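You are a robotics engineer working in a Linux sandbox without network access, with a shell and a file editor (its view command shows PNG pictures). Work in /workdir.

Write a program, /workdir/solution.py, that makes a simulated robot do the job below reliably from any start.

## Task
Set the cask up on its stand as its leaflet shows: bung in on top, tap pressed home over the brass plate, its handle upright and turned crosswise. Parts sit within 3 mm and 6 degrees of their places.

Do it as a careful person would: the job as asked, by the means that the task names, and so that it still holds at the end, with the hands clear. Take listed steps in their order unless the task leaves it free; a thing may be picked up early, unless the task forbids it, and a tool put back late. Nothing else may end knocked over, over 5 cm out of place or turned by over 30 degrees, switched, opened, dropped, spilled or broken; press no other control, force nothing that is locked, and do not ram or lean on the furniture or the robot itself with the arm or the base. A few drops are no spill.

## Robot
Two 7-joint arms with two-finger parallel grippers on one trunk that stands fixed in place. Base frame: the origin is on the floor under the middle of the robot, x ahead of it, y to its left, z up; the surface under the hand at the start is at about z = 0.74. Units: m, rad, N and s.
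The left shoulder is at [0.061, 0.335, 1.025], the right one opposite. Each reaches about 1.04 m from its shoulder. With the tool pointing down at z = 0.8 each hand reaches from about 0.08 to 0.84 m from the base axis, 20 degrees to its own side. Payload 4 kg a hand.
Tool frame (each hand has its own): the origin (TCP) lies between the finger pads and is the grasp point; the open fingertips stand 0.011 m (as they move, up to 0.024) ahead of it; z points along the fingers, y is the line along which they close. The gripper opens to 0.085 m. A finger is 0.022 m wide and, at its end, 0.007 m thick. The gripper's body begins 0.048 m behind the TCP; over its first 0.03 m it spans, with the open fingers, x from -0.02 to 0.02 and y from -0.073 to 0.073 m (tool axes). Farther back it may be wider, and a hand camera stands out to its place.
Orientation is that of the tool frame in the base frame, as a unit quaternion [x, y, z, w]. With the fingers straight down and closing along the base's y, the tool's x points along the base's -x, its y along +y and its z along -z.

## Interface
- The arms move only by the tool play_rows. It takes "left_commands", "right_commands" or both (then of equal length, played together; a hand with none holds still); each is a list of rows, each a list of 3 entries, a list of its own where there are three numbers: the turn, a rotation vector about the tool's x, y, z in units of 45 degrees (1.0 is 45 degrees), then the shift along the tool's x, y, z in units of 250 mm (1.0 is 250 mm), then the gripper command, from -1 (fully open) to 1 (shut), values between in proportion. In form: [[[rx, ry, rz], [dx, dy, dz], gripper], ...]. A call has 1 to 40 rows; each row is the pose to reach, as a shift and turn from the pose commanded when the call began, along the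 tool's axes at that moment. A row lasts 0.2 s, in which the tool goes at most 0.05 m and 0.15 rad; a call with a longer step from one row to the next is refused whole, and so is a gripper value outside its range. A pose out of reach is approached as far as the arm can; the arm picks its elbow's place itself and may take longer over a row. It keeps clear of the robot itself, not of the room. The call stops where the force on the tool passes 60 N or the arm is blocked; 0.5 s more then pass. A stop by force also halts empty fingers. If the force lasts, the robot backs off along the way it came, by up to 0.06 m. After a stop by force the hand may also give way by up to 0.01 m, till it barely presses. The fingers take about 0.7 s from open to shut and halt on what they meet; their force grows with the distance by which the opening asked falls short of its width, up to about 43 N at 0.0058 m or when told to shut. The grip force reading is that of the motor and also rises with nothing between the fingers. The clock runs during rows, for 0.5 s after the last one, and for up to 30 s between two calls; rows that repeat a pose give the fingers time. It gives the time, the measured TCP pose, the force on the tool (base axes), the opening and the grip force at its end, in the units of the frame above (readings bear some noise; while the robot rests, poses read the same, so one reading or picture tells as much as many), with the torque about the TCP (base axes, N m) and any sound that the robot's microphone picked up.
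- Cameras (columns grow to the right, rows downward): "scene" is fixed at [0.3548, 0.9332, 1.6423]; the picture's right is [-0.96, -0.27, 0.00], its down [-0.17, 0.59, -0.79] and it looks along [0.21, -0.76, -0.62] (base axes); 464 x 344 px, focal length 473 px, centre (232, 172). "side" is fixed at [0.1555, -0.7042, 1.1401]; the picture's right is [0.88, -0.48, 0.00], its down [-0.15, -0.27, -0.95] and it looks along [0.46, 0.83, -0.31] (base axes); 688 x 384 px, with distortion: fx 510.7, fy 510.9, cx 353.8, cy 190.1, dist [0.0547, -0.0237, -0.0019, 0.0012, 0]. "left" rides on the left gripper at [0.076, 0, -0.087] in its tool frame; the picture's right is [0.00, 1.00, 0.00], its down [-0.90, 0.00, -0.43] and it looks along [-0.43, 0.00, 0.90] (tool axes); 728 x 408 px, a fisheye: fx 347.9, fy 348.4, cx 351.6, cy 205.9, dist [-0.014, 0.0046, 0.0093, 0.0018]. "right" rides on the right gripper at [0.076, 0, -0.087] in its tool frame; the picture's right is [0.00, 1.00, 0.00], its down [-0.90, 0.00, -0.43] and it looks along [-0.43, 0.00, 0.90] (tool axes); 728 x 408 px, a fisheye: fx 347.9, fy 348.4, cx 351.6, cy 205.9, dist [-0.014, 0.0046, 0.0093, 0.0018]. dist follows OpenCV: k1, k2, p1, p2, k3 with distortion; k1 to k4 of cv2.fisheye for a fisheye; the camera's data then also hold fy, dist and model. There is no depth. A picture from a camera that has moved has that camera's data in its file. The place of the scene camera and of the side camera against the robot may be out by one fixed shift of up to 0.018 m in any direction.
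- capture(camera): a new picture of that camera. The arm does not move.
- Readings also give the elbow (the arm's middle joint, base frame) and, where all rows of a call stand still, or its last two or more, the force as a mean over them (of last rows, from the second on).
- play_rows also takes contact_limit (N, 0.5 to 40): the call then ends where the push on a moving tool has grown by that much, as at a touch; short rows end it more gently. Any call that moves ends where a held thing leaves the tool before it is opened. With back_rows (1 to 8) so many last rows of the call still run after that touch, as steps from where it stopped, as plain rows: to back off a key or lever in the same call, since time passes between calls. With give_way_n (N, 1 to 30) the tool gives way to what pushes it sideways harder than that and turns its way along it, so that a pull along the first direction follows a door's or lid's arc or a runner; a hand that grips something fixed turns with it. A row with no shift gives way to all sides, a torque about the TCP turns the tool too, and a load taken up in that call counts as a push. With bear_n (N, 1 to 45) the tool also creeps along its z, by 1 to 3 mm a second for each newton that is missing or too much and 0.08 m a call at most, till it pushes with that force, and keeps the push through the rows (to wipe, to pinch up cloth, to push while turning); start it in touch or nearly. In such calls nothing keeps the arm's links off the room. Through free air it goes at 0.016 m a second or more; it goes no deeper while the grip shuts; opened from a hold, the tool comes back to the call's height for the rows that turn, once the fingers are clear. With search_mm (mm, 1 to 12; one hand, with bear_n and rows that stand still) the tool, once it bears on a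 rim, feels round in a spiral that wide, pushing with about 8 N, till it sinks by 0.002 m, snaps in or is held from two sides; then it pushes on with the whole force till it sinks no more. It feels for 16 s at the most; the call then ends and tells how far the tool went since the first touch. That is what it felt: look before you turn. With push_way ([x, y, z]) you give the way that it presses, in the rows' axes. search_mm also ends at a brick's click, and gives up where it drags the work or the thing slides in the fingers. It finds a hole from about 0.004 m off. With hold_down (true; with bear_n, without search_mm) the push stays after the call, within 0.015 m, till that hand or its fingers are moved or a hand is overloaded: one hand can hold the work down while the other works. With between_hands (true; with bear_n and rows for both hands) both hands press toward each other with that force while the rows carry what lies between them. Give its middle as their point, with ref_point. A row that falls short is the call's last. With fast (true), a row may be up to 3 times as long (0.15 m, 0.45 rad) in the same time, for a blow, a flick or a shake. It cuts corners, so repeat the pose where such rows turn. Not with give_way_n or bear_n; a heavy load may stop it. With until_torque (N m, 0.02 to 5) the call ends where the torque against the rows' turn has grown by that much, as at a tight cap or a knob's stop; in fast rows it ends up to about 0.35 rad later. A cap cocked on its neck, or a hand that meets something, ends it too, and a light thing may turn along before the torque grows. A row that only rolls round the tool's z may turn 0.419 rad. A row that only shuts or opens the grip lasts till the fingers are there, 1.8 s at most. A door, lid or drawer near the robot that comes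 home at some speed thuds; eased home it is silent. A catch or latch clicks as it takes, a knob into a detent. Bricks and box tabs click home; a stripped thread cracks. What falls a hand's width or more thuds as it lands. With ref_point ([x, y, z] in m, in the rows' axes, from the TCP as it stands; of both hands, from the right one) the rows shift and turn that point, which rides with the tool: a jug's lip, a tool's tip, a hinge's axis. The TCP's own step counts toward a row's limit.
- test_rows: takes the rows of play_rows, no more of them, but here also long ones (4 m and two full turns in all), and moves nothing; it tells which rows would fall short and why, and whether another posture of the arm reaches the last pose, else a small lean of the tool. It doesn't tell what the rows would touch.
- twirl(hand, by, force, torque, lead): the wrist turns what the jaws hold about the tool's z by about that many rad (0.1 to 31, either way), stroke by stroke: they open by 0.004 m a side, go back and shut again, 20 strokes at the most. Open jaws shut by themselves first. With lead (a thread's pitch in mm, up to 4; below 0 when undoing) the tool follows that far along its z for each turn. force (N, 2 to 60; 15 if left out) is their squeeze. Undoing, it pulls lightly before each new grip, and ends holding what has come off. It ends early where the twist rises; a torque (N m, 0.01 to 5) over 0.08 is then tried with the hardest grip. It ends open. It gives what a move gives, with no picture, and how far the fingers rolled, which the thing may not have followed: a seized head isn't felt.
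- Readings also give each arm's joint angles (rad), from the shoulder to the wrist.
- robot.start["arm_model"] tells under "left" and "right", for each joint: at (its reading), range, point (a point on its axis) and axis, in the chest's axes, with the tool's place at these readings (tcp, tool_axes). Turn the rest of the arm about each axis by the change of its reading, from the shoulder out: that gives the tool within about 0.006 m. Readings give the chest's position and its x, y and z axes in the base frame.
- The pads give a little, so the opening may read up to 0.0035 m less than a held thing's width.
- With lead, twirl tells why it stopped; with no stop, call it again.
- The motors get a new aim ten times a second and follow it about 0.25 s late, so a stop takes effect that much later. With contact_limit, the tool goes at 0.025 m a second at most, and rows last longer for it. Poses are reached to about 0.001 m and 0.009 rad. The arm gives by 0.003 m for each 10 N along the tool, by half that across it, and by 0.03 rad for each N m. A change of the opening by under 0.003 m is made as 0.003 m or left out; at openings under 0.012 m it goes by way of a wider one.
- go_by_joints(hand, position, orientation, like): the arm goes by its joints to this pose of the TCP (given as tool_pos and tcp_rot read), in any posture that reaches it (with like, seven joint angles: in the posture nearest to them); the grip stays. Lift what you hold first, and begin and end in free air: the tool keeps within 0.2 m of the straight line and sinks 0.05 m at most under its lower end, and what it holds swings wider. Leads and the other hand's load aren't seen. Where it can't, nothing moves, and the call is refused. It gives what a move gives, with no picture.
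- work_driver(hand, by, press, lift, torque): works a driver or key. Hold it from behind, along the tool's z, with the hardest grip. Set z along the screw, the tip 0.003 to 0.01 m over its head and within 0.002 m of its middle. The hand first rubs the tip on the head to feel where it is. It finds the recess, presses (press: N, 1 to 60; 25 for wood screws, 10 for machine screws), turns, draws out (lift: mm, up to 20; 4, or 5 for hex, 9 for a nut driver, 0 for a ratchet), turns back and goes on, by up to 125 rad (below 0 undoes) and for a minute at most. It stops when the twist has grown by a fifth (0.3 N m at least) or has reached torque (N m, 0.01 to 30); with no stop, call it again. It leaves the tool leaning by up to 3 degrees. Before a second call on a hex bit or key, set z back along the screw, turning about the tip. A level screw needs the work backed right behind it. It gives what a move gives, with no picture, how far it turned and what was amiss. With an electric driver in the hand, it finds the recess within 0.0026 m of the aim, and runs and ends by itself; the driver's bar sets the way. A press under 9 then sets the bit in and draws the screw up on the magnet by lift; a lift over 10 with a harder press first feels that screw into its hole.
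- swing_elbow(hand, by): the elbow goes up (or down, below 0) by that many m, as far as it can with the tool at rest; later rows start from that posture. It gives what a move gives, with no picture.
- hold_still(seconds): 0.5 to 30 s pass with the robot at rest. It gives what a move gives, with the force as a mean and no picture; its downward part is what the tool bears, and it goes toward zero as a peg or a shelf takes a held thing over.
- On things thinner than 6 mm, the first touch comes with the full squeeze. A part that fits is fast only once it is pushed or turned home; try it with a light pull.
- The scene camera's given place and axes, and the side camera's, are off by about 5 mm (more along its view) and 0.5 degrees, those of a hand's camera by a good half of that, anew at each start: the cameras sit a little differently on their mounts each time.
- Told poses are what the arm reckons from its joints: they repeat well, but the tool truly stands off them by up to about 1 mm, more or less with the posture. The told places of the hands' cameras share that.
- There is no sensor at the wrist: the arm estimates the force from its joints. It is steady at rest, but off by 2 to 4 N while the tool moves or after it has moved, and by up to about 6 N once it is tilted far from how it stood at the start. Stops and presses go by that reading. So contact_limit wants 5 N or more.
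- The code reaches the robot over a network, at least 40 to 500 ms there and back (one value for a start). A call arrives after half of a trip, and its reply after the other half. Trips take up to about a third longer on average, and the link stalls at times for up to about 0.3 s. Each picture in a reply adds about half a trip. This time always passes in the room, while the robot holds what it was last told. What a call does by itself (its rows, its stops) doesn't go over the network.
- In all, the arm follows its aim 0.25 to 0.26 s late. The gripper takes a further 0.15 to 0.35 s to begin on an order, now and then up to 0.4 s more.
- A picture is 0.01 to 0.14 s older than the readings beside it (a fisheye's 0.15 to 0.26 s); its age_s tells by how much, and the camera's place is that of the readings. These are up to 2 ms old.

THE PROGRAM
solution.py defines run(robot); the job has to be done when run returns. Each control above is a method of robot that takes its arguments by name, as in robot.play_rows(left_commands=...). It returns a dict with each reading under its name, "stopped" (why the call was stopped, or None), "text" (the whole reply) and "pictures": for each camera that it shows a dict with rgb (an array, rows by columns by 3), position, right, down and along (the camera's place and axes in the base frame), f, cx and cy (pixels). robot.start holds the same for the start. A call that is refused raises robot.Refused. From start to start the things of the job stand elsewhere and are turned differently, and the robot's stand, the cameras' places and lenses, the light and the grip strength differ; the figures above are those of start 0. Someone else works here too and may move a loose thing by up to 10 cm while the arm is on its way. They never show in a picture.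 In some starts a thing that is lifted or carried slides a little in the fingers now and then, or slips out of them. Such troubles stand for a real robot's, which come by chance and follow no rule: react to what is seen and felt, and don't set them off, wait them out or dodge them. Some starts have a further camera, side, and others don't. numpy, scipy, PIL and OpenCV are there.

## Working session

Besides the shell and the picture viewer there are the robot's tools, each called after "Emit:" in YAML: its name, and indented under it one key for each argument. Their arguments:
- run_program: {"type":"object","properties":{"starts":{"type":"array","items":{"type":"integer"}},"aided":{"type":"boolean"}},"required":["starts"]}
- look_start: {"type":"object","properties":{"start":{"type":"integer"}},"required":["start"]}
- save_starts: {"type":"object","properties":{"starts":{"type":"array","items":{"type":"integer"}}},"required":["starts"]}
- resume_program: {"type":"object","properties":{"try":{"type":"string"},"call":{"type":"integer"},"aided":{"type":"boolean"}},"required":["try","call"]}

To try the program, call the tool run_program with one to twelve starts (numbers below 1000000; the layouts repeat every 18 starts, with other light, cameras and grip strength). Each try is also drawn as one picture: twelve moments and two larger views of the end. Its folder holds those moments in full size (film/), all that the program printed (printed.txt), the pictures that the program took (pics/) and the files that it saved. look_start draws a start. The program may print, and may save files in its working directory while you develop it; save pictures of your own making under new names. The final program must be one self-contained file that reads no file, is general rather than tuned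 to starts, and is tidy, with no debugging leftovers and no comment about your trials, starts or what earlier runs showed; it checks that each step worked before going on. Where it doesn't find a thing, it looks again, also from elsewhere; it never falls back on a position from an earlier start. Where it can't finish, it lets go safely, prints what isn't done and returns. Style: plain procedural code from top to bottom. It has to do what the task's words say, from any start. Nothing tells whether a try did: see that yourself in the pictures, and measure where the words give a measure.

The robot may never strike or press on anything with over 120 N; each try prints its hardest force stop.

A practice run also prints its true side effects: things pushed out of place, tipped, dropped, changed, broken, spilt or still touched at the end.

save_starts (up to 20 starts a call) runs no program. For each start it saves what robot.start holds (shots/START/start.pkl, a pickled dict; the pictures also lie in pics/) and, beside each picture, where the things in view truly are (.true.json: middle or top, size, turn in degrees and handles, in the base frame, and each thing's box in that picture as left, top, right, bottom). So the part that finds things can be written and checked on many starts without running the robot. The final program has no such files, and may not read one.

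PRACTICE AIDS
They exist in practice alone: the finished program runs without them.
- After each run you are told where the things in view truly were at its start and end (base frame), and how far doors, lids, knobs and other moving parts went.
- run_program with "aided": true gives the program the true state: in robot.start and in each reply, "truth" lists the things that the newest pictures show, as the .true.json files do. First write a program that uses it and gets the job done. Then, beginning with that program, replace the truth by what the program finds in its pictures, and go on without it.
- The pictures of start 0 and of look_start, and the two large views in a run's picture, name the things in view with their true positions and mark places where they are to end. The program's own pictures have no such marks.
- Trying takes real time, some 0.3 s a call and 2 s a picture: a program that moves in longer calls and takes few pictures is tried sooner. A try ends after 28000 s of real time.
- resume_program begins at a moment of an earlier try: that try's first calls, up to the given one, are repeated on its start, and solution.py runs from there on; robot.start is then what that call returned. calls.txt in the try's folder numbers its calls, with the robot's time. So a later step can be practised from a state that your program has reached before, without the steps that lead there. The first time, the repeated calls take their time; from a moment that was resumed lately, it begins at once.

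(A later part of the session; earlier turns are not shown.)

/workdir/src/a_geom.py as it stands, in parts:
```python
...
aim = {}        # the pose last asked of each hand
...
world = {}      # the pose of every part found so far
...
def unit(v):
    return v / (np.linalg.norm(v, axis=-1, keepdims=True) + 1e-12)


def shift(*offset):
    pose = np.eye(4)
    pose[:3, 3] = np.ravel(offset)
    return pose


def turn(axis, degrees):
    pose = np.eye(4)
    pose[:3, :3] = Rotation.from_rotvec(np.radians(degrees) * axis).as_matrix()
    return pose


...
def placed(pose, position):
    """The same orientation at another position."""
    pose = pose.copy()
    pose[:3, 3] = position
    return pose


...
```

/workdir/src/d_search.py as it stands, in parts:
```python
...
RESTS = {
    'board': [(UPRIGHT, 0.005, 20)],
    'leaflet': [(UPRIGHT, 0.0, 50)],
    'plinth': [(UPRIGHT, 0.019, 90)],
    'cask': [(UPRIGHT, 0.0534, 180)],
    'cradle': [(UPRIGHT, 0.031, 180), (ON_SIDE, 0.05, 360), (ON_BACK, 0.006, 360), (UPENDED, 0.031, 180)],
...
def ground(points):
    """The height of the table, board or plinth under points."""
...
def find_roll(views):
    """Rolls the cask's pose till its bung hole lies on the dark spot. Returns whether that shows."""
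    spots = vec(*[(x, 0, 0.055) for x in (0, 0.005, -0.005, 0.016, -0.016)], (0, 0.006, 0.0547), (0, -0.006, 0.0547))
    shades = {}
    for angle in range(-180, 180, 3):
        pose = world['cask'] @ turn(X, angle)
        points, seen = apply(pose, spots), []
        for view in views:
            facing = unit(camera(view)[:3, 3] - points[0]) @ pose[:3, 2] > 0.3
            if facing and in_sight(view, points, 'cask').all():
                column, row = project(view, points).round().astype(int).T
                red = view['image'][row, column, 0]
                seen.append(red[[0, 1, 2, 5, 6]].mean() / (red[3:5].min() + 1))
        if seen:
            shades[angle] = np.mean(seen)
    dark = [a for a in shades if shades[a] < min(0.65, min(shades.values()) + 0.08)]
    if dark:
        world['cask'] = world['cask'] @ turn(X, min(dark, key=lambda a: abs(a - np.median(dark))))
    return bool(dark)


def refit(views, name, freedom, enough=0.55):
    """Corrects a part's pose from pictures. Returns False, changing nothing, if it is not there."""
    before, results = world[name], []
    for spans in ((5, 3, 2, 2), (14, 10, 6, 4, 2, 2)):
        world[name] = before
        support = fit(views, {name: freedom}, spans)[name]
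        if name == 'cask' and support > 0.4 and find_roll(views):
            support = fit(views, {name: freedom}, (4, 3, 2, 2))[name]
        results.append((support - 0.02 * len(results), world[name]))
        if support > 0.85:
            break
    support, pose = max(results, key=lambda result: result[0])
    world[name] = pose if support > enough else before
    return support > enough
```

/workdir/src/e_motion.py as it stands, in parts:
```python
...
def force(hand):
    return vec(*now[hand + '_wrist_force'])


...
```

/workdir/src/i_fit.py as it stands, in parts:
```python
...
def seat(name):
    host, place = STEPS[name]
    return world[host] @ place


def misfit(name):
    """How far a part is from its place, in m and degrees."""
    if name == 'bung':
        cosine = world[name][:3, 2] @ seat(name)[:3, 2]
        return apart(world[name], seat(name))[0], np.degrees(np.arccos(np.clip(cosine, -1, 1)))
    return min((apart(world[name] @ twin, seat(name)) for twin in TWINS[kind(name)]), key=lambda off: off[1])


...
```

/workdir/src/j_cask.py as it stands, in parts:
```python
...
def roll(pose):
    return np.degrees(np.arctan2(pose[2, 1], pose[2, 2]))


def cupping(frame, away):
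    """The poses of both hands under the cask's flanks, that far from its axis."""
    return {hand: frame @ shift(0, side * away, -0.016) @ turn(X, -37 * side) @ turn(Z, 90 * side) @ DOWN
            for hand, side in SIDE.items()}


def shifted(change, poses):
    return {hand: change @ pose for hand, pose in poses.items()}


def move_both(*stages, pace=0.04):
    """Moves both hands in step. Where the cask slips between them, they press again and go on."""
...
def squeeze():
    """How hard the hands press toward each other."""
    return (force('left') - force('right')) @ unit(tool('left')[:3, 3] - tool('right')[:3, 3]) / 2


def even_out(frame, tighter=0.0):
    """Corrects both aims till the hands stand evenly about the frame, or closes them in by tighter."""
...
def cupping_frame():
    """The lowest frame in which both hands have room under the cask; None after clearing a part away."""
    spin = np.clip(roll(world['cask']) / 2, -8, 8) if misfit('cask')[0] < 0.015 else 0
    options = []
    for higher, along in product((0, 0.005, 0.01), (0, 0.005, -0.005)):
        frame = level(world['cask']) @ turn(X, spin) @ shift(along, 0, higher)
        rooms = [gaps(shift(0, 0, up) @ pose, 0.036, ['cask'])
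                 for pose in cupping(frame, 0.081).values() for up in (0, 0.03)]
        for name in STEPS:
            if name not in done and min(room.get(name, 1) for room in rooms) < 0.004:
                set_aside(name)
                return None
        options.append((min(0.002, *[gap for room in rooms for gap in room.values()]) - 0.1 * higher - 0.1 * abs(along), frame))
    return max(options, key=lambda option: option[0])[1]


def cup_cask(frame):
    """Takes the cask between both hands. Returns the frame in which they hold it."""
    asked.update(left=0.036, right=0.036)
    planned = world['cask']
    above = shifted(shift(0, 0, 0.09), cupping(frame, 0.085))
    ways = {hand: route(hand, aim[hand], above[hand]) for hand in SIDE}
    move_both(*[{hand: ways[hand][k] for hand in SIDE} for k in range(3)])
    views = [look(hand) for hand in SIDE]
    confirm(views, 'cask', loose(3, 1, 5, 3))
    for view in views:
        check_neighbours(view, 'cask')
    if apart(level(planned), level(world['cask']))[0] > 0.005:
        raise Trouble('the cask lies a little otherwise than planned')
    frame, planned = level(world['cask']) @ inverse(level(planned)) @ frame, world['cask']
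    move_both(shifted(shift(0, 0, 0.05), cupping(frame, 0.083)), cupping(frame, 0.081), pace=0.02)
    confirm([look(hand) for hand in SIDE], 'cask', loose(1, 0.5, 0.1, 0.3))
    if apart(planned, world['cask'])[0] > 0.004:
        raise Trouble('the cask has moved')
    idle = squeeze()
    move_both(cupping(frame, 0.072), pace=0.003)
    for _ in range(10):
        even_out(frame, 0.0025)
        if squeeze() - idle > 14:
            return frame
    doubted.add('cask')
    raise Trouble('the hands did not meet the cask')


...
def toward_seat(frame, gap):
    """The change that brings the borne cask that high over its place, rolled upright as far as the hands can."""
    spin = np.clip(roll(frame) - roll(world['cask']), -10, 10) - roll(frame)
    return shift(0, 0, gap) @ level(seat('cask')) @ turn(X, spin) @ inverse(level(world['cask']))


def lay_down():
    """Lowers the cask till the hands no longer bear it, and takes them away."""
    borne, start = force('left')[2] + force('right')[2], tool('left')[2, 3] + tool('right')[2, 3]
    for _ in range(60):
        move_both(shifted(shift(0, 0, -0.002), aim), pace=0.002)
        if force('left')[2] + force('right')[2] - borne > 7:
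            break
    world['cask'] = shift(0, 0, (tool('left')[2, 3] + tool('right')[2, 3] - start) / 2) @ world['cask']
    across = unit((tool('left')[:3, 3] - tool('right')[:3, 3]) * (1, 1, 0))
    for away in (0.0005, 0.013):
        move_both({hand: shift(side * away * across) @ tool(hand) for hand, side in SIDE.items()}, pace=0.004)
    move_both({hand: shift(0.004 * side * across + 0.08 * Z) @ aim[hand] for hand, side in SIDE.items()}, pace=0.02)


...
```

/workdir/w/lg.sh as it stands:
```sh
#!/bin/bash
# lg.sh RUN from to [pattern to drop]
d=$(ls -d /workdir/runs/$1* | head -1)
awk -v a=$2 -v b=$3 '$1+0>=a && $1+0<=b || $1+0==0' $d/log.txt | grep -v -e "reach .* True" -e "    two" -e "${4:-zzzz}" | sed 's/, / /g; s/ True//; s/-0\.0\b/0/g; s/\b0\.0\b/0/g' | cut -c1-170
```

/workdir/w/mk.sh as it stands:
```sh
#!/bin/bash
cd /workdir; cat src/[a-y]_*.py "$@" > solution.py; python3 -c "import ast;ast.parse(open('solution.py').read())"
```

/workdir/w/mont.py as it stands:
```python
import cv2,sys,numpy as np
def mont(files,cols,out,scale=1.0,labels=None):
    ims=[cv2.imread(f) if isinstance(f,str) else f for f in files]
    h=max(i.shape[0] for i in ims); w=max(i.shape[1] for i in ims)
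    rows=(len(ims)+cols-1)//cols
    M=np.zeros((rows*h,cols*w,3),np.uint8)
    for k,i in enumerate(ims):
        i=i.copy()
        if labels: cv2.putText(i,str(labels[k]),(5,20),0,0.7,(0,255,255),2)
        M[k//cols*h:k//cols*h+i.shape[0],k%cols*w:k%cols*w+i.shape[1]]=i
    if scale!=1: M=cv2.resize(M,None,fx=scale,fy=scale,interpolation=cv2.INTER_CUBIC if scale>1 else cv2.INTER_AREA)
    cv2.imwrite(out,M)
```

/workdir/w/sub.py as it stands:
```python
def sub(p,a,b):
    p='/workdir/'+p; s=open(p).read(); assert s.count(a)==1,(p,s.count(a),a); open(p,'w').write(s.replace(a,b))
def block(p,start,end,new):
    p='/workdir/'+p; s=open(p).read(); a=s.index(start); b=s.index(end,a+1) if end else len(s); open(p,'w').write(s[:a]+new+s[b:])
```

```bash
cd /workdir; for s in 1 0; do echo == $s; awk '/MISFIT second/{f=1} f' runs/021_start$s/log.txt | grep -v -e "reach .* True" -e "MISFIT cask" | sed 's/, / /g; s/ True//' | cut -c1-165 | head -52; done
```

```text
== 1
221 MISFIT second cradle 0.7 mm 0.5 deg [0.6 0.4 0.1]
221 SEATED second cradle B [459 1] y-90 | 
228   refit cask v[30 31] 0.95 d [0.2 0.3 -0.2] [-0.7 -0.1 -0.0] err [-0.3 1.8 0.2] tilt 90
232   refit cask v[32 33] 0.80 d [-0.0 -0.1 0.6] [-0.0 0.0 0.2] err [-0.3 1.8 0.8] tilt 90
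234     two r p [458.0 150.1 787.7] lag [0.6 -0.3 -0.5] F [1.8 0.9 0.0] l p [458.9 293.0 786.7] lag [-0.2 0.8 0.5] F [2.4 -0.3 0.9]
235     two r p [458.5 152.8 786.5] lag [0.8 -0.5 0.1] F [2.4 0.2 0.6] l p [458.9 291.2 788.0] lag [-0.4 0.1 -0.4] F [2.0 0.1 -0.8]
236     two r p [458.9 153.2 786.9] lag [0.5 1.6 0.4] F [2.3 -2.5 -0.3] l p [458.7 289.3 786.6] lag [-0.5 -0.5 0.2] F [2.3 2.0 0.3]
237     two r p [458.9 154.0 785.7] lag [0.2 3.3 1.9] F [2.8 -4.3 -0.6] l p [458.7 288.9 786.4] lag [-0.5 -2.6 1.0] F [0.0 6.1 -1.8]
238     two r p [459.4 154.5 786.3] lag [-0.5 5.3 2.7] F [1.5 -8.4 -1.4] l p [459.3 288.9 787.2] lag [-1.1 -5.1 0.9] F [0.1 9.4 -2.7]
239     two r p [459.1 155.8 786.3] lag [-1.0 6.5 3.6] F [1.8 -9.6 -0.9] l p [459.0 288.1 787.0] lag [-1.4 -6.8 1.1] F [0.4 9.9 -1.8]
239     two r p [458.6 158.8 787.5] lag [-1.0 6.0 3.3] F [1.6 -10.7 -1.8] l p [458.9 285.2 786.6] lag [-1.6 -6.4 1.7] F [0.1 9.6 -1.8]
240     two r p [458.7 160.3 786.8] lag [-1.0 7.0 3.6] F [0.9 -10.5 -1.2] l p [458.6 282.4 787.7] lag [-1.6 -6.1 1.1] F [1.9 9.7 -1.1]
241     two r p [458.6 163.2 787.3] lag [-1.0 6.6 3.5] F [2.1 -10.3 -1.1] l p [458.3 279.5 787.6] lag [-1.2 -5.7 0.7] F [1.7 10.0 -2.0]
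242     two r p [458.3 166.1 787.3] lag [-0.6 6.2 3.4] F [1.9 -9.3 -2.5] l p [458.9 276.3 786.9] lag [-1.4 -5.0 1.0] F [1.7 9.2 -1.5]
243     two r p [458.1 168.3 786.8] lag [-0.1 6.5 3.7] F [1.5 -9.8 -2.5] l p [458.5 274.9 787.3] lag [-1.3 -6.1 0.8] F [1.1 9.0 -3.0]
243 PRINT Trying again: the hands did not meet the cask
267   refit cask v[34 35 36] 0.97 d [-2.2 0.7 0.2] [5.7 0.0 -0.3] err [-0.5 1.4 0.9] tilt 90
275   refit cask v[37 38] 0.97 d [0.0 0.2 -0.5] [-0.2 -0.0 0.0] err [-0.5 1.6 0.4] tilt 90
280   refit cask v[39 40] 0.78 d [-0.0 0.1 0.7] [-0.0 0.0 0.2] err [-0.5 1.7 1.1] tilt 90
282     two r p [455.8 150.8 787.9] lag [0.5 -0.2 -0.5] F [1.9 0.5 0.9] l p [457.5 294.1 787.3] lag [-0.8 0.5 0.1] F [-0.1 1.8 0.6]
282     two r p [456.0 153.0 787.6] lag [0.8 0.1 -0.7] F [2.2 0.1 1.5] l p [456.9 291.6 787.0] lag [-1.1 0.5 0.5] F [0.1 0.5 -0.5]
283     two r p [456.6 154.0 786.2] lag [0.5 1.6 0.6] F [0.9 -1.7 0.2] l p [456.5 290.0 787.6] lag [-0.9 -0.4 0.4] F [0.1 2.7 -1.6]
284     two r p [456.8 154.6 786.1] lag [-0.0 3.5 1.9] F [2.5 -4.9 -1.2] l p [456.9 289.9 786.7] lag [-1.2 -2.8 1.1] F [1.0 6.0 -2.1]
285     two r p [456.8 155.1 785.6] lag [-0.5 5.5 3.7] F [2.0 -7.8 -1.4] l p [456.5 290.0 787.5] lag [-1.1 -5.4 1.0] F [0.8 9.4 -1.6]
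286     two r p [456.2 157.6 788.0] lag [-0.4 5.5 3.1] F [2.0 -8.7 -1.9] l p [456.7 287.2 786.5] lag [-1.1 -5.1 1.9] F [-0.4 9.1 -2.6]
287     two r p [456.6 159.0 787.4] lag [-0.7 6.6 3.1] F [1.2 -8.4 -2.3] l p [456.9 285.4 787.5] lag [-1.4 -5.8 1.8] F [-0.9 9.4 -2.0]
288     two r p [456.6 162.1 787.3] lag [-1.0 6.0 3.2] F [0.7 -10.1 -0.9] l p [456.8 283.2 787.7] lag [-1.6 -6.1 1.5] F [1.2 9.1 -2.5]
289     two r p [456.3 164.7 787.5] lag [-1.0 5.9 3.2] F [1.1 -9.4 -1.4] l p [456.5 280.3 787.4] lag [-1.4 -5.7 1.6] F [0.1 9.3 -2.1]
290     two r p [455.7 167.2 787.2] lag [-0.3 5.9 3.4] F [1.3 -8.9 -1.6] l p [456.5 276.9 787.5] lag [-1.3 -4.8 1.5] F [0.7 9.9 -2.4]
290     two r p [456.1 170.1 787.9] lag [-0.1 5.5 2.9] F [0.7 -9.3 -3.2] l p [456.4 274.2 787.6] lag [-1.1 -4.6 1.3] F [2.4 7.9 -2.0]
290 PRINT Trying again: the hands did not meet the cask
315   refit cask v[41 42 43] 0.96 d [-1.3 -1.9 0.2] [8.0 -0.0 -0.2] err [-0.9 1.8 1.3] tilt 90
323   refit cask v[44 45] 0.95 d [0.1 0.2 -1.0] [-0.6 0.0 -0.0] err [-0.8 2.0 0.4] tilt 90
328   refit cask v[46 47] 0.72 d [-0.0 0.1 0.6] [-0.0 0.0 0.3] err [-0.8 2.1 1.0] tilt 90
329     two r p [454.2 149.1 787.5] lag [0.8 -0.1 -0.1] F [0.4 0.9 -1.8] l p [456.3 292.1 787.1] lag [-0.8 0.9 0.3] F [1.3 -1.7 1.5]
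330     two r p [455.1 151.6 786.8] lag [0.6 -0.1 0.4] F [1.3 -0.4 -1.3] l p [455.2 290.5 787.2] lag [-0.5 0.0 0.4] F [1.5 0.4 1.2]
331     two r p [455.6 152.5 787.3] lag [0.0 1.5 0.5] F [1.6 -1.9 -0.2] l p [455.5 288.9 787.2] lag [-0.5 -0.9 0.6] F [0.0 2.1 0.9]
332     two r p [455.4 152.9 786.2] lag [-0.4 3.6 1.6] F [2.7 -5.9 0.7] l p [455.8 288.7 787.2] lag [-0.9 -3.2 0.7] F [0.0 5.1 -0.5]
333     two r p [455.2 153.6 785.9] lag [-0.6 5.4 3.1] F [2.8 -6.2 -2.3] l p [456.3 288.0 787.3] lag [-1.7 -5.0 0.8] F [2.3 6.3 -1.3]
334     two r p [454.5 156.2 786.1] lag [-0.1 5.3 4.4] F [1.4 -6.1 -3.3] l p [455.3 285.7 787.4] lag [-1.5 -5.2 0.8] F [2.0 6.4 -2.1]
334     two r p [455.2 157.5 787.4] lag [-0.3 6.5 4.3] F [1.8 -9.4 -1.7] l p [455.9 284.5 786.7] lag [-2.0 -6.5 1.4] F [1.6 8.9 -1.5]
335     two r p [454.7 160.0 787.8] lag [0.0 6.5 3.9] F [1.4 -10.3 -2.2] l p [455.1 282.3 787.5] lag [-1.6 -6.8 1.3] F [2.1 9.9 -1.9]
336     two r p [455.3 162.4 787.6] lag [-0.3 6.6 3.7] F [1.8 -11.4 -2.0] l p [455.9 280.2 786.9] lag [-2.1 -7.2 1.8] F [1.9 11.2 -3.2]
337     two r p [455.5 164.9 787.3] lag [-0.7 6.6 3.7] F [0.9 -9.6 -2.1] l p [455.6 277.0 787.8] lag [-2.3 -6.5 1.3] F [2.4 8.8 -2.2]
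338     two r p [455.0 167.9 787.2] lag [-0.7 6.1 3.9] F [1.0 -8.5 -1.3] l p [455.0 273.7 787.6] lag [-1.8 -5.7 1.1] F [2.4 9.6 -1.3]
338 PRINT Trying again: the hands did not meet the cask
362   refit cask v[48 49 50] 0.96 d [1.5 -0.8 0.3] [16.8 -0.0 -0.5] err [-0.3 1.3 1.3] tilt 90
370   refit cask v[51 52] 0.96 d [0.1 0.3 -0.9] [0.2 -0.0 0.0] err [-0.2 1.7 0.5] tilt 90
375   refit cask v[53 54] 0.66 d [0.0 -0.4 0.9] [6.0 -0.1 0.2] err [-0.2 1.3 1.4] tilt 90
377     two r p [455.2 149.3 787.3] lag [1.2 -0.6 0.2] F [2.2 0.3 0.7] l p [457.3 292.2 786.9] lag [-0.2 0.4 0.6] F [0.3 1.5 0.1]
378     two r p [457.2 151.5 787.6] lag [0.4 -0.3 0.0] F [1.1 -0.2 0.4] l p [457.4 290.0 786.9] lag [-0.4 0.1 1.1] F [1.0 0.0 0.4]
379     two r p [456.2 152.4 786.6] lag [0.6 1.3 0.9] F [2.1 -3.4 -0.3] l p [457.6 288.7 788.0] lag [-0.9 -1.1 0.6] F [1.0 2.9 -0.7]
== 0
176 MISFIT second cradle 0.7 mm 0.3 deg [0.5 0.1 -0.4]
176 SEATED second cradle B [559 1] y-90 | 
183   refit cask v[25 26] 0.83 d [-0.2 0.2 -0.7] [-0.3 0.1 0.3] err [0.3 1.0 0.0] tilt 90
188   refit cask v[27 28] 0.58 d [-0.4 -0.1 0.5] [-0.0 0.0 -0.0] err [-0.1 0.9 0.5] tilt 90
190     two r p [559.3 149.3 786.6] lag [0.4 -0.3 0.4] F [-2.8 1.0 -0.6] l p [558.5 293.2 787.6] lag [0.3 -0.2 -0.6] F [-1.4 -1.0 -1.5]
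191     two r p [559.6 152.2 786.7] lag [0.5 -0.7 0.8] F [-2.7 1.1 -1.8] l p [558.8 290.6 786.0] lag [0.4 -0.0 0.5] F [-1.9 -1.5 -0.8]
192     two r p [560.4 153.5 786.5] lag [-0.3 0.5 1.3] F [-1.8 -0.9 -2.1] l p [559.3 288.7 787.5] lag [-0.1 -0.6 0.0] F [-2.5 1.0 -1.5]
192     two r p [560.3 153.9 786.3] lag [-0.9 2.6 2.0] F [-2.3 -4.9 -2.7] l p [559.4 288.5 787.4] lag [-0.6 -3.0 -0.4] F [-2.6 4.0 -1.7]
193     two r p [560.6 154.3 785.7] lag [-1.9 4.7 3.4] F [-2.2 -7.3 -3.3] l p [559.2 288.1 787.1] lag [-1.0 -5.1 -0.4] F [-1.4 6.6 -1.6]
194     two r p [560.2 154.3 786.0] lag [-2.4 7.2 4.4] F [-0.8 -9.3 -4.5] l p [559.1 287.6 786.2] lag [-1.2 -7.1 0.4] F [-2.3 9.4 -1.5]
195     two r p [560.3 154.5 785.8] lag [-3.1 9.5 5.6] F [-1.7 -12.3 -4.4] l p [559.0 287.3 786.1] lag [-1.3 -9.3 1.3] F [-2.1 12.4 -2.0]
196     two r p [560.3 155.9 787.0] lag [-3.7 10.6 5.7] F [-0.3 -15.4 -4.4] l p [559.4 287.3 787.1] lag [-1.9 -11.8 1.3] F [-2.8 15.2 -2.7]
199     two r p [559.4 157.8 868.9] lag [-2.8 8.7 4.6] F [-1.1 -12.3 -3.2] l p [558.9 285.9 868.1] lag [-1.4 -10.4 1.1] F [-3.3 11.4 -2.3]
199     two r p [559.6 156.8 868.4] lag [-2.8 8.9 4.0] F [-1.8 -13.2 -2.5] l p [558.6 284.9 867.9] lag [-1.1 -10.2 1.0] F [-1.4 11.8 -2.7]
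202   refit cask v[29 30] 0.72 d [0.8 0.2 5.3] [-0.0 0.2 0.2] err [0.7 0.1 1.6] tilt 90
209     two r p [588.6 -61.4 863.8] lag [-2.2 7.3 3.4] F [-0.5 -9.5 -3.5] l p [589.2 63.5 861.2] lag [-1.3 -8.6 2.4] F [-2.5 10.6 -2.0]
210     two r p [589.0 -61.3 863.3] lag [-2.1 7.3 2.7] F [-0.7 -9.5 -3.3] l p [589.4 63.3 862.3] lag [-1.3 -8.3 2.7] F [-3.2 10.1 -3.3]
212   refit cask v[31 32] 0.65 d [-0.8 -0.5 2.8] [-0.0 0.1 0.4] err [0.8 -0.3 1.1] tilt 89
212   refit plinth v[31 32] 0.85 d [0.0 0.2 0.0] [-0.0 0.0 0.1] err [1.1 0.4 0.2] tilt 0
215     two r p [589.3 -60.1 831.0] lag [-1.9 6.9 3.2] F [-0.6 -9.1 -2.6] l p [591.3 63.6 830.8] lag [-2.0 -7.8 2.5] F [-3.6 11.4 -4.0]
216     two r p [588.9 -59.9 830.9] lag [-1.1 6.9 3.2] F [-0.7 -9.2 -2.8] l p [590.8 63.6 830.6] lag [-2.2 -7.6 2.7] F [-2.6 12.3 -3.4]
218   refit cask v[33 34] 0.64 d [0.1 0.3 0.7] [-0.0 0.2 -0.5] err [0.8 0.8 2.0] tilt 89
218   refit plinth v[33 34] 0.96 d [0.2 -0.0 0.1] [-0.0 0.0 0.0] err [1.3 0.4 0.3] tilt 0
220     two r p [589.5 -59.8 827.9] lag [-1.2 6.4 2.6] F [-1.7 -9.3 -2.7] l p [590.4 63.8 827.4] lag [-2.2 -8.2 2.4] F [-1.0 10.8 -3.5]
220     two r p [589.5 -59.9 827.1] lag [-0.6 6.1 2.8] F [-1.8 -9.2 -2.7] l p [590.5 63.2 826.9] lag [-2.6 -8.0 2.7] F [-1.0 11.0 -3.0]
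223   refit cask v[35 36] 0.59 d [0.4 -0.1 -0.1] [-0.0 0.1 -0.3] err [1.3 0.4 1.3] tilt 89
223   refit plinth v[35 36] 0.90 d [-0.3 -0.1 0.2] [0.0 0.0 -0.1] err [1.0 0.3 0.5] tilt 0
224     two r p [589.8 -59.7 825.3] lag [-0.9 5.9 2.6] F [-2.0 -8.1 -2.5] l p [590.3 63.4 825.3] lag [-2.4 -8.2 2.3] F [0.2 11.6 -3.4]
225     two r p [589.7 -59.4 823.3] lag [-0.8 5.6 2.6] F [-1.9 -8.5 -2.4] l p [590.5 63.3 823.8] lag [-2.6 -8.1 1.8] F [-0.7 11.0 -2.0]
226     two r p [590.0 -59.0 822.5] lag [-1.1 5.2 1.4] F [-1.4 -7.1 -1.9] l p [590.3 62.5 823.0] lag [-2.4 -7.3 0.6] F [-0.2 9.8 -1.2]
226     two r p [589.7 -58.0 820.6] lag [-0.8 4.2 1.3] F [-0.6 -6.0 -1.8] l p [590.3 61.0 821.0] lag [-2.4 -5.8 0.6] F [-1.1 8.2 -1.6]
227     two r p [589.1 -56.9 819.1] lag [-0.2 3.1 0.8] F [-1.6 -5.4 -1.0] l p [589.3 59.8 819.7] lag [-1.4 -4.6 -0.1] F [-1.1 6.5 -1.8]
228     two r p [589.4 -55.6 817.0] lag [-0.5 1.8 0.9] F [-1.7 -3.7 -0.1] l p [588.6 58.1 817.4] lag [-0.7 -2.9 0.2] F [-1.6 4.2 -0.9]
229     two r p [589.0 -54.7 815.7] lag [-0.1 0.9 0.2] F [-2.1 -2.1 -0.2] l p [588.8 57.0 815.8] lag [-0.9 -1.8 -0.2] F [-2.4 3.3 0.0]
230     two r p [588.1 -53.2 813.6] lag [0.8 -0.6 0.3] F [-1.9 1.4 0.2] l p [588.1 55.6 813.9] lag [-0.2 -0.4 -0.3] F [-2.0 2.1 0.6]
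230     two r p [588.7 -52.9 810.8] lag [0.2 -0.9 1.1] F [-2.4 2.1 -0.8] l p [587.9 53.8 811.7] lag [0.0 1.4 -0.1] F [-1.7 -0.2 0.5]
231     two r p [588.8 -53.1 808.9] lag [0.1 -0.7 1.0] F [-2.8 2.3 -0.5] l p [588.2 54.8 809.7] lag [-0.3 0.4 -0.1] F [-1.8 -1.0 -0.4]
232     two r p [588.4 -53.0 806.7] lag [0.5 -0.8 1.2] F [-2.6 2.0 0.0] l p [588.2 54.6 807.6] lag [-0.3 0.6 0.0] F [-2.6 -0.9 0.3]
233     two r p [588.9 -53.3 804.7] lag [0.0 -0.5 1.2] F [-2.6 1.8 0.4] l p [588.1 54.8 805.5] lag [-0.2 0.4 0.1] F [-2.8 -1.3 -0.5]
234     two r p [588.5 -53.3 802.6] lag [0.4 -0.5 1.3] F [-3.3 1.6 0.8] l p [588.0 54.6 803.4] lag [-0.1 0.6 0.2] F [-2.8 -1.3 -1.6]
235     two r p [588.5 -53.1 800.9] lag [0.4 -0.7 1.0] F [-2.3 1.7 1.2] l p [587.9 54.8 801.2] lag [0.0 0.4 0.4] F [-2.9 -2.4 -1.1]
235     two r p [588.4 -53.2 798.4] lag [0.5 -0.6 1.5] F [-2.2 2.1 1.4] l p [587.9 54.5 799.1] lag [0.0 0.7 0.5] F [-3.8 -1.5 0.1]
236     two r p [588.6 -53.3 797.7] lag [-0.2 -0.4 0.7] F [-1.9 1.9 0.7] l p [588.0 54.6 799.4] lag [-0.1 0.4 -0.3] F [-3.7 -1.5 -0.2]
238     two r p [588.7 -65.9 797.2] lag [-0.0 -0.4 0.5] F [-2.3 1.3 -0.5] l p [588.2 67.3 799.2] lag [-0.3 0.3 0.2] F [-3.1 -1.6 0.7]
242   refit cask v[37 38] False 0.09 d [0.0 0.0 0.0] [0.0 0.0 0.0] err [1.3 2.4 -61.9] tilt 90
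242 PRINT Trying again: the cask is not where it was
265   refit plinth v[39 40 41] 0.82 d [0.5 -0.0 -0.3] [-0.0 0.0 -0.0] err [1.4 0.2 0.2] tilt 0
265   refit cask v[39 40 41] 0.94 d [0.0 0.0 -0.0] [21.0 -0.0 0.1] err [0.5 0.6 0.3] tilt 90
273   refit cask v[42 43] 0.87 d [-0.6 0.3 -0.5] [0.2 0.2 0.2] err [-0.2 0.9 -0.2] tilt 90
273   refit handle v[42] 0.95 d [0.2 0.1 -0.0] [-0.0 0.0 -0.6] err [0.7 0.8 0.1] tilt 0
273   refit handle v[43] 0.99 d [-0.5 0.4 -0.0] [0.0 0.0 0.0] err [0.0 1.1 0.1] tilt 0
278   refit cask v[44 45] 0.64 d [-0.3 -0.2 0.7] [-0.0 0.1 0.0] err [-0.4 0.8 0.5] tilt 90
```

```bash
cd /workdir; w/lg.sh 021_start1 115 205 ; for s in 0 1 2 3; do grep -e MISFIT.*cradle -e advance runs/021_start$s/log.txt | cut -c1-150; done
```

```text
117   advance right gone 16.2 of 22.0 lag [-0.9 -0.2 -6.5] F [-0.9 -4.2 11.9] moved [0.6 0 -16.2]
131   refit plinth v[16 17] 1.00 d [0 -0.1 -0.4] [0 0 0] err [-0.3 1.5 -0.5] tilt 0
131   refit first cradle v[16 17] 0.90 d [0.5 0.1 0.7] [0.2 -0.1 0] err [0.2 1.6 0.1] tilt 0
131 MISFIT first cradle 0.9 mm 0.2 deg [0.5 0.1 0.7]
131 SEATED first cradle B [459 0] y-90 | 
131 plan second cradle 0s right open 28 hold [0 0 13.0] pick yaw -90 [0.2 -0.1] goal yaw -90 [-0.1 0.1]
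135   refit second cradle v[18] 0.99 d [0.5 -0.3 -0.1] [-0.1 0.1 0] err [0 1.3 -0.3] tilt 0
135   refit tap v[18] 0.98 d [0.8 -0.1 -0.1] [0 0 0] err [0.3 1.5 0.1] tilt 90
135   refit handle v[18] 0.97 d [0.2 -0.1 0] [0 0 -0.3] err [-0.5 1.4 0] tilt 0
135   refit bung v[18] 1.00 d [0.4 0.1 0] [0 0 0] err [-0.3 1.7 -0.1] tilt 0
138   refit second cradle v[18 19] 0.95 d [0 -0.1 -0.1] [0 0.1 -0.1] err [0 1.2 -0.4] tilt 0
142     !! 101 ['stopped in row 5 (right hand): the held thing left the tool; the commanded pose is now the measured one'] stopped in row 5 (right hand): the held thing l
143 PRINT Trying again: the right arm was stopped: stopped in row 5 (right hand): the held thing left the tool; the commanded pose is now the measured one
163   refit second cradle v[20 21 22] False 0.25 d [0 0 0] [0 0 0] err [-0.7 2.0 110.7] tilt 0
163   search second cradle: 0.97 (3 views 1s)
163 plan second cradle 1s right open 28 hold [0 0 13.0] pick yaw -89 [0.1 0.1] goal yaw -90 [-0.1 0.1]
171   refit second cradle v[23] 0.96 d [0.1 -0.3 -0.1] [0.1 0 0] err [0.1 0.7 -0.3] tilt 0
171   refit tap v[23] 0.99 d [0.7 0 -0.1] [0 0 0.1] err [0.2 1.6 0.1] tilt 90
171   refit handle v[23] 0.98 d [0.3 -0.4 0] [0 0 0.2] err [-0.3 1.1 0] tilt 0
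171   refit bung v[23] 1.00 d [0.6 0.1 -0.1] [0 0 0] err [-0.1 1.7 -0.2] tilt 0
174   refit second cradle v[23 24] 0.96 d [0 0.1 -0.1] [-0.1 0.1 -0.2] err [0.1 0.8 -0.4] tilt 0
184   refit plinth v[25] 1.00 d [-0.2 0.2 0.3] [0.1 -0.2 0] err [-0.6 1.6 -0.2] tilt 0
184   grip v[25] 0.91 0s w 12.0 d [-0.2 -0.4 0.1] [0 0.1 -0.2] err [-0.7 1.3 -0.5] tilt 0
194   refit plinth v[25 26] 1.00 d [0.1 0 0.2] [0 -0.1 0] err [-0.5 1.6 0] tilt 0
195   refit plinth v[27] 0.98 d [0.7 0.2 -0.4] [0 0 0] err [0.2 1.8 -0.4] tilt 0
195   grip v[26 27] 0.92 0s w 12.0 d [0.1 0.2 -0.3] [-0.1 0.4 0] err [0.1 1.5 0.3] tilt 0
112   advance right gone 16.4 of 22.0 lag [-0.0, -0.3, -5.5] F [-4.7, 0.1, 9.9] moved [0.3, 0.4, -16.4]
125 MISFIT first cradle 0.6 mm 0.2 deg [0.5, 0.2, 0.1]
162   advance right gone 15.6 of 22.0 lag [-0.1, -0.7, -6.1] F [-4.8, -0.5, 11.7] moved [0.5, 0.2, -15.6]
176 MISFIT second cradle 0.7 mm 0.3 deg [0.5, 0.1, -0.4]
117   advance right gone 16.2 of 22.0 lag [-0.9, -0.2, -6.5] F [-0.9, -4.2, 11.9] moved [0.6, 0.0, -16.2]
131 MISFIT first cradle 0.9 mm 0.2 deg [0.5, 0.1, 0.7]
206   advance right gone 15.8 of 22.0 lag [-0.3, -0.1, -5.9] F [-2.5, -3.6, 13.7] moved [1.0, 0.1, -15.8]
221 MISFIT second cradle 0.7 mm 0.5 deg [0.6, 0.4, 0.1]
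113   advance right gone 15.9 of 22.0 lag [-0.9, -0.0, -6.6] F [-1.9, -4.6, 12.8] moved [0.7, 0.1, -15.9]
128 MISFIT first cradle 1.2 mm 0.3 deg [0.2, 0.5, 1.1]
166   advance right gone 16.0 of 22.0 lag [-0.7, -0.8, -6.1] F [-2.8, -4.0, 11.4] moved [0.5, 0.5, -16.0]
180 MISFIT second cradle 0.6 mm 0.4 deg [0.6, 0.2, -0.1]
121   advance right gone 15.3 of 22.0 lag [0.0, 0.6, -6.7] F [-2.0, -3.0, 13.2] moved [0.2, 0.5, -15.3]
136 MISFIT first cradle 0.8 mm 0.4 deg [0.0, -0.1, 0.8]
177   advance right gone 16.3 of 22.0 lag [0.8, -0.4, -6.2] F [-0.1, -3.4, 11.1] moved [0.1, 0.3, -16.3]
192 MISFIT second cradle 0.5 mm 0.2 deg [0.1, 0.4, 0.1]
```

```bash
cd /workdir; python3 - <<'EOF'
exec(open('w/sub.py').read())
p='src/j_cask.py'
sub(p,"side * away, -0.016)","side * away, -0.006)")
sub(p,"np.clip(roll(world['cask']) / 2, -8, 8)","np.clip(roll(world['cask']) / 2, -18, 18)")
sub(p,"product((0, 0.005, 0.01), (0, 0.005, -0.005))","product((0, 0.005), (0, 0.004, -0.004))")
sub(p,"roll(world['cask']), -10, 10)","roll(world['cask']), -18, 18)")
sub(p,"cupping(frame, 0.072), pace=0.003)\n    for _ in range(10):\n        even_out(frame, 0.0025)\n        if squeeze() - idle > 14:",
 "cupping(frame, 0.073), pace=0.003)\n    for _ in range(9):\n        even_out(frame, 0.003)\n        if squeeze() - idle > 14:")
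block(p,"    borne, start =","    across = unit((tool","""    middle = world['cask'][:3, 3]
    floor = seat('cask')[2, 3] if misfit('cask')[0] < 0.05 else ground(middle[None])[0] + RESTS['cask'][0][1]
    borne = force('left')[2] + force('right')[2]
    for _ in np.arange(floor - 0.003, middle[2], 0.002):
        move_both(shifted(shift(0, 0, -0.002), aim), pace=0.002)
        if force('left')[2] + force('right')[2] - borne > 7:
            break
    world['cask'] = placed(world['cask'], (*middle[:2], floor))
""")
sub(p,"for away in (0.0005, 0.013)","for away in (0.0005, 0.011)")
sub(p,"0.08 * Z) @ aim[hand] for hand","0.07 * Z) @ aim[hand] for hand")
sub(p,"above = shifted(shift(0, 0, 0.09)","above = shifted(shift(0, 0, 0.08)")
block('src/d_search.py','''    dark = [a for a in shades''','def refit','''    dark = [a for a in shades if shades[a] < min(0.65, min(shades.values()) + 0.08)]
    if dark:
        world['cask'] = world['cask'] @ turn(X, min(dark, key=lambda a: abs(a - np.median(dark))))
    elif all(angle in shades for angle in range(-12, 13, 3)) and min(shades.values()) > 0.8:
        world['cask'] = world['cask'] @ turn(X, np.median(list(shades)) + 180)
    return bool(dark)


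''')
sub('src/d_search.py','''"""Rolls the cask's pose till its bung hole lies on the dark spot. Returns whether that shows."""''','''"""Rolls the cask's pose till its bung hole lies on the dark spot, or out of sight. Returns whether it shows."""''')
sub('src/d_search.py',"if name == 'cask' and support > 0.4 and find_roll(views):","if name == 'cask' and support > 0.4 and 'bung' not in done and find_roll(views):")
EOF
sed -n '/^def find_roll/,/^def refit/p' src/d_search.py; cat w/dev.py
```

```text
def find_roll(views):
    """Rolls the cask's pose till its bung hole lies on the dark spot, or out of sight. Returns whether it shows."""
    spots = vec(*[(x, 0, 0.055) for x in (0, 0.005, -0.005, 0.016, -0.016)], (0, 0.006, 0.0547), (0, -0.006, 0.0547))
    shades = {}
    for angle in range(-180, 180, 3):
        pose = world['cask'] @ turn(X, angle)
        points, seen = apply(pose, spots), []
        for view in views:
            facing = unit(camera(view)[:3, 3] - points[0]) @ pose[:3, 2] > 0.3
            if facing and in_sight(view, points, 'cask').all():
                column, row = project(view, points).round().astype(int).T
                red = view['image'][row, column, 0]
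                seen.append(red[[0, 1, 2, 5, 6]].mean() / (red[3:5].min() + 1))
        if seen:
            shades[angle] = np.mean(seen)
    dark = [a for a in shades if shades[a] < min(0.65, min(shades.values()) + 0.08)]
    if dark:
        world['cask'] = world['cask'] @ turn(X, min(dark, key=lambda a: abs(a - np.median(dark))))
    elif all(angle in shades for angle in range(-12, 13, 3)) and min(shades.values()) > 0.8:
        world['cask'] = world['cask'] @ turn(X, np.median(list(shades)) + 180)
    return bool(dark)


def refit(views, name, freedom, enough=0.55):
import sys,glob,pickle,json,time
sys.path.insert(0,'/workdir/w')
from mont import mont
for f in sorted(glob.glob('/workdir/src/[a-y]_*.py')): exec(compile(open(f).read(),f,'exec'))
np.set_printoptions(precision=4,suppress=True,linewidth=170)
mount.update(left=np.eye(4),right=np.eye(4)); bias.update(left=np.zeros(3),right=np.zeros(3))
def toolof(r,h):
    T=np.eye(4); T[:3,:3]=Rotation.from_quat(r[h+'_tcp_rot']).as_matrix(); T[:3,3]=r[h+'_tool_pos']; return T
CM=np.eye(4); _a=np.radians(25.55); CM[:3,:3]=np.array([[0,1,0],[-np.cos(_a),0,-np.sin(_a)],[-np.sin(_a),0,np.cos(_a)]]).T; CM[:3,3]=[0.076,0,-0.0865]
def lv(f,h='right',w=None):
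    d=pickle.load(open(glob.glob('/workdir/runs/'+f.replace('/','*/')+'.pkl')[0],'rb'))
    v=make_view(h,d['pic'],None,w if w is not None else d['r'].get(h+'_width',0.085)); v['tool']=v['told']@inverse(CM); v['truth']=d.get('truth'); return v
def draw(v,names=None,s=2,crop=None):
    im=cv2.resize(np.clip(v['image'],0,255).astype(np.uint8)[:,:,::-1],None,fx=s,fy=s,interpolation=cv2.INTER_CUBIC)
    for n in names or world:
        P,T=visible_outline(v,n,world[n])
        if len(P)==0: continue
        q,nn,o,st=match_edges(v,P,T,2)
        for a,b,c in zip(q,o,st):
            cv2.circle(im,tuple(np.round(((a+0.5)*s-0.5)*16).astype(int)),16,(0,255,0) if c>0.5 and abs(b)<1.3 else (0,0,255),-1,cv2.LINE_AA,4)
    if crop is not None:
        c=project(v,world[crop[0]][:3,3]); r=crop[1]*s; im=cv2.getRectSubPix(im,(2*r,2*r),tuple((c*s).tolist()))
    return im
def ps(T): return '%s %s'%(np.round(T[:3,3]*1000,2),np.round(np.degrees(Rotation.from_matrix(T[:3,:3]).as_rotvec()),2))
def groups(views,name,span=2):
    """mean miss (mm) per edge group as a best shift vector, for tuning sizes"""
    k=kind(name); keep=EDGES[k],SHAPES[k]
    items=[('e',e) for e in keep[1][0]]+[('s',s) for s in keep[1][1]]
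    for t,e in items:
        EDGES[k]=e if t=='e' else keep[0][:0]; SHAPES[k]=(keep[1][0],[e] if t=='s' else [])
        J=[];O=[]
        for v in views:
            pose=v.get('pose',world[name])
            P,T=visible_outline(v,name,pose)
            if len(P)<1: continue
            q,n,o,st=match_edges(v,P,T,span)
            pull=np.stack([((project(v,P+1e-5*a)-q)*n).sum(1)/1e-5 for a in(X,Y,Z)],1)@pose[:3,:3]
            L=apply(inverse(pose),P)
            if t=='s': rad=unit(L-np.outer(L@e[0],e[0]))
            elif np.ptp(e[:,3:6],axis=0).max()>1: rad=unit(L-e[:,:3].mean(0)); ax=unit(np.cross(e[0,3:6],e[3,3:6])); rad=unit(rad-np.outer(rad@ax,ax))
            else: rad=0*L
            ok=st>0.6; J.append(np.c_[pull,(pull*rad).sum(1)][ok]/1000); O.append(o[ok])
        if J and sum(map(len,O))>8:
            J=np.vstack(J);O=np.concatenate(O); x=np.zeros(4)
            for it in range(5):
                W=J.T/(1+((O-J@x)/0.6)**2); x=np.linalg.solve(W@J+np.eye(4)*1.0,W@O)
            if t=='s' or len(e)>3: print('  ',t,np.round(e[:,:3].mean(0)*1000,1) if t=='e' else (e[1].mean(),e[2].mean()),'n',len(O),'dxyz,dr',np.round(x,2),'rms %.2f'%np.std(O-J@x))
    EDGES[k],SHAPES[k]=keep
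def load(run):
    V=[]
    for f in sorted(glob.glob('/workdir/runs/%s/v[0-9]*.pkl'%run)):
        d=pickle.load(open(f,'rb')); p=d['pic']; p['rgb']=cv2.imdecode(p['rgb'],1)
        v=make_view(d['hand'],p,d['tool'],d['w'])
        for k in('truth','world','mount','held','clock'): v[k]=d[k]
        v['bias']=d.get('bias',dict(bias)); v['carried']={x[0]:d['world'][x[0]] for x in d['held'].values()}
        v['n']=len(V); V.append(v)
    return V
def from_truth(V):
    W={}
    for v in V:
        cr=sorted([t for t in v['truth'] if 'cradle' in t['name']],key=lambda t:t['centre'][0])
        for t in v['truth']:
            k=t['name'].split()[-1]; T=shift(t['centre'])@turn(Z,t['yaw']+90)
            if k=='cradle':
                if len(cr)==2: W['near cradle' if t is cr[0] else 'far cradle']=T
            elif 'cask work board'==t['name']: W[k]=shift(0,0,-0.011)@T
            elif k=='handle' and t['tilt']>60: W[k]=shift(t['centre'])@turn(Z,t['yaw']+90)@turn(Y,-90)
            elif t['name']=='cask leaflet': W[k]=T@shift(-0.0965,0,-0.133)
            elif k in SHAPES and k not in('leaflet','board'): W[k]=T
    return W
def rgb(v): return np.clip(v['image'],0,255).astype(np.uint8)[:,:,::-1].copy()

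def start_views(i):
    s=pickle.load(open('/workdir/shots/%d/start.pkl'%i,'rb')); V=[]
    for h in SIDE:
        v=make_view(h,s['pictures'][h],{k:(toolof(s,k),0.085) for k in SIDE}); V.append(v)
        v['truth']=json.load(open('/workdir/shots/%d/pics/000_%s.true.json'%(i,h)))['things']+json.load(open('/workdir/shots/%d/pics/000_scene.true.json'%i))['things']
        v['truth']=list({(t['name'],tuple(t['centre'])):t for t in v['truth']}.values())
    return V

def state(v):
    for a,k in((world,'world'),(mount,'mount'),(held,'held'),(bias,'bias')): a.clear(); a.update(v[k])

class Lazy:
    def __init__(s,run): s.run=glob.glob('/workdir/runs/%s*'%run)[0]
    def __getitem__(s,n):
        d=pickle.load(open('%s/v%03d.pkl'%(s.run,n),'rb')); p=d['pic']; p['rgb']=cv2.imdecode(p['rgb'],1)
        v=d['view']; v['image']=cv2.GaussianBlur(np.asarray(p['rgb'],np.float32),(0,0),0.6)
        for k in('truth','world','mount','held','clock','bias'): v[k]=d[k]
        v['n']=n; return v
```

```bash
cd /workdir; w/mk.sh w/hook.py; cat > w/sum.sh <<'EOF'
#!/bin/bash
# sum.sh RUN : short summary of each start
for d in $(ls -d /workdir/runs/$1* | sort -V); do echo "== $(basename $d)"; grep -h -e PRINT -e PRESS -e '!!' -e Traceback -e REFUSED $d/log.txt | grep -v "heard: snap" | sed 's/, / /g; s/; the commanded.*//' | cut -c1-150; grep SEATED $d/log.txt | tail -1 | sed 's/, / /g'; done
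EOF
chmod +x w/sum.sh
```

```text
(no output)
```

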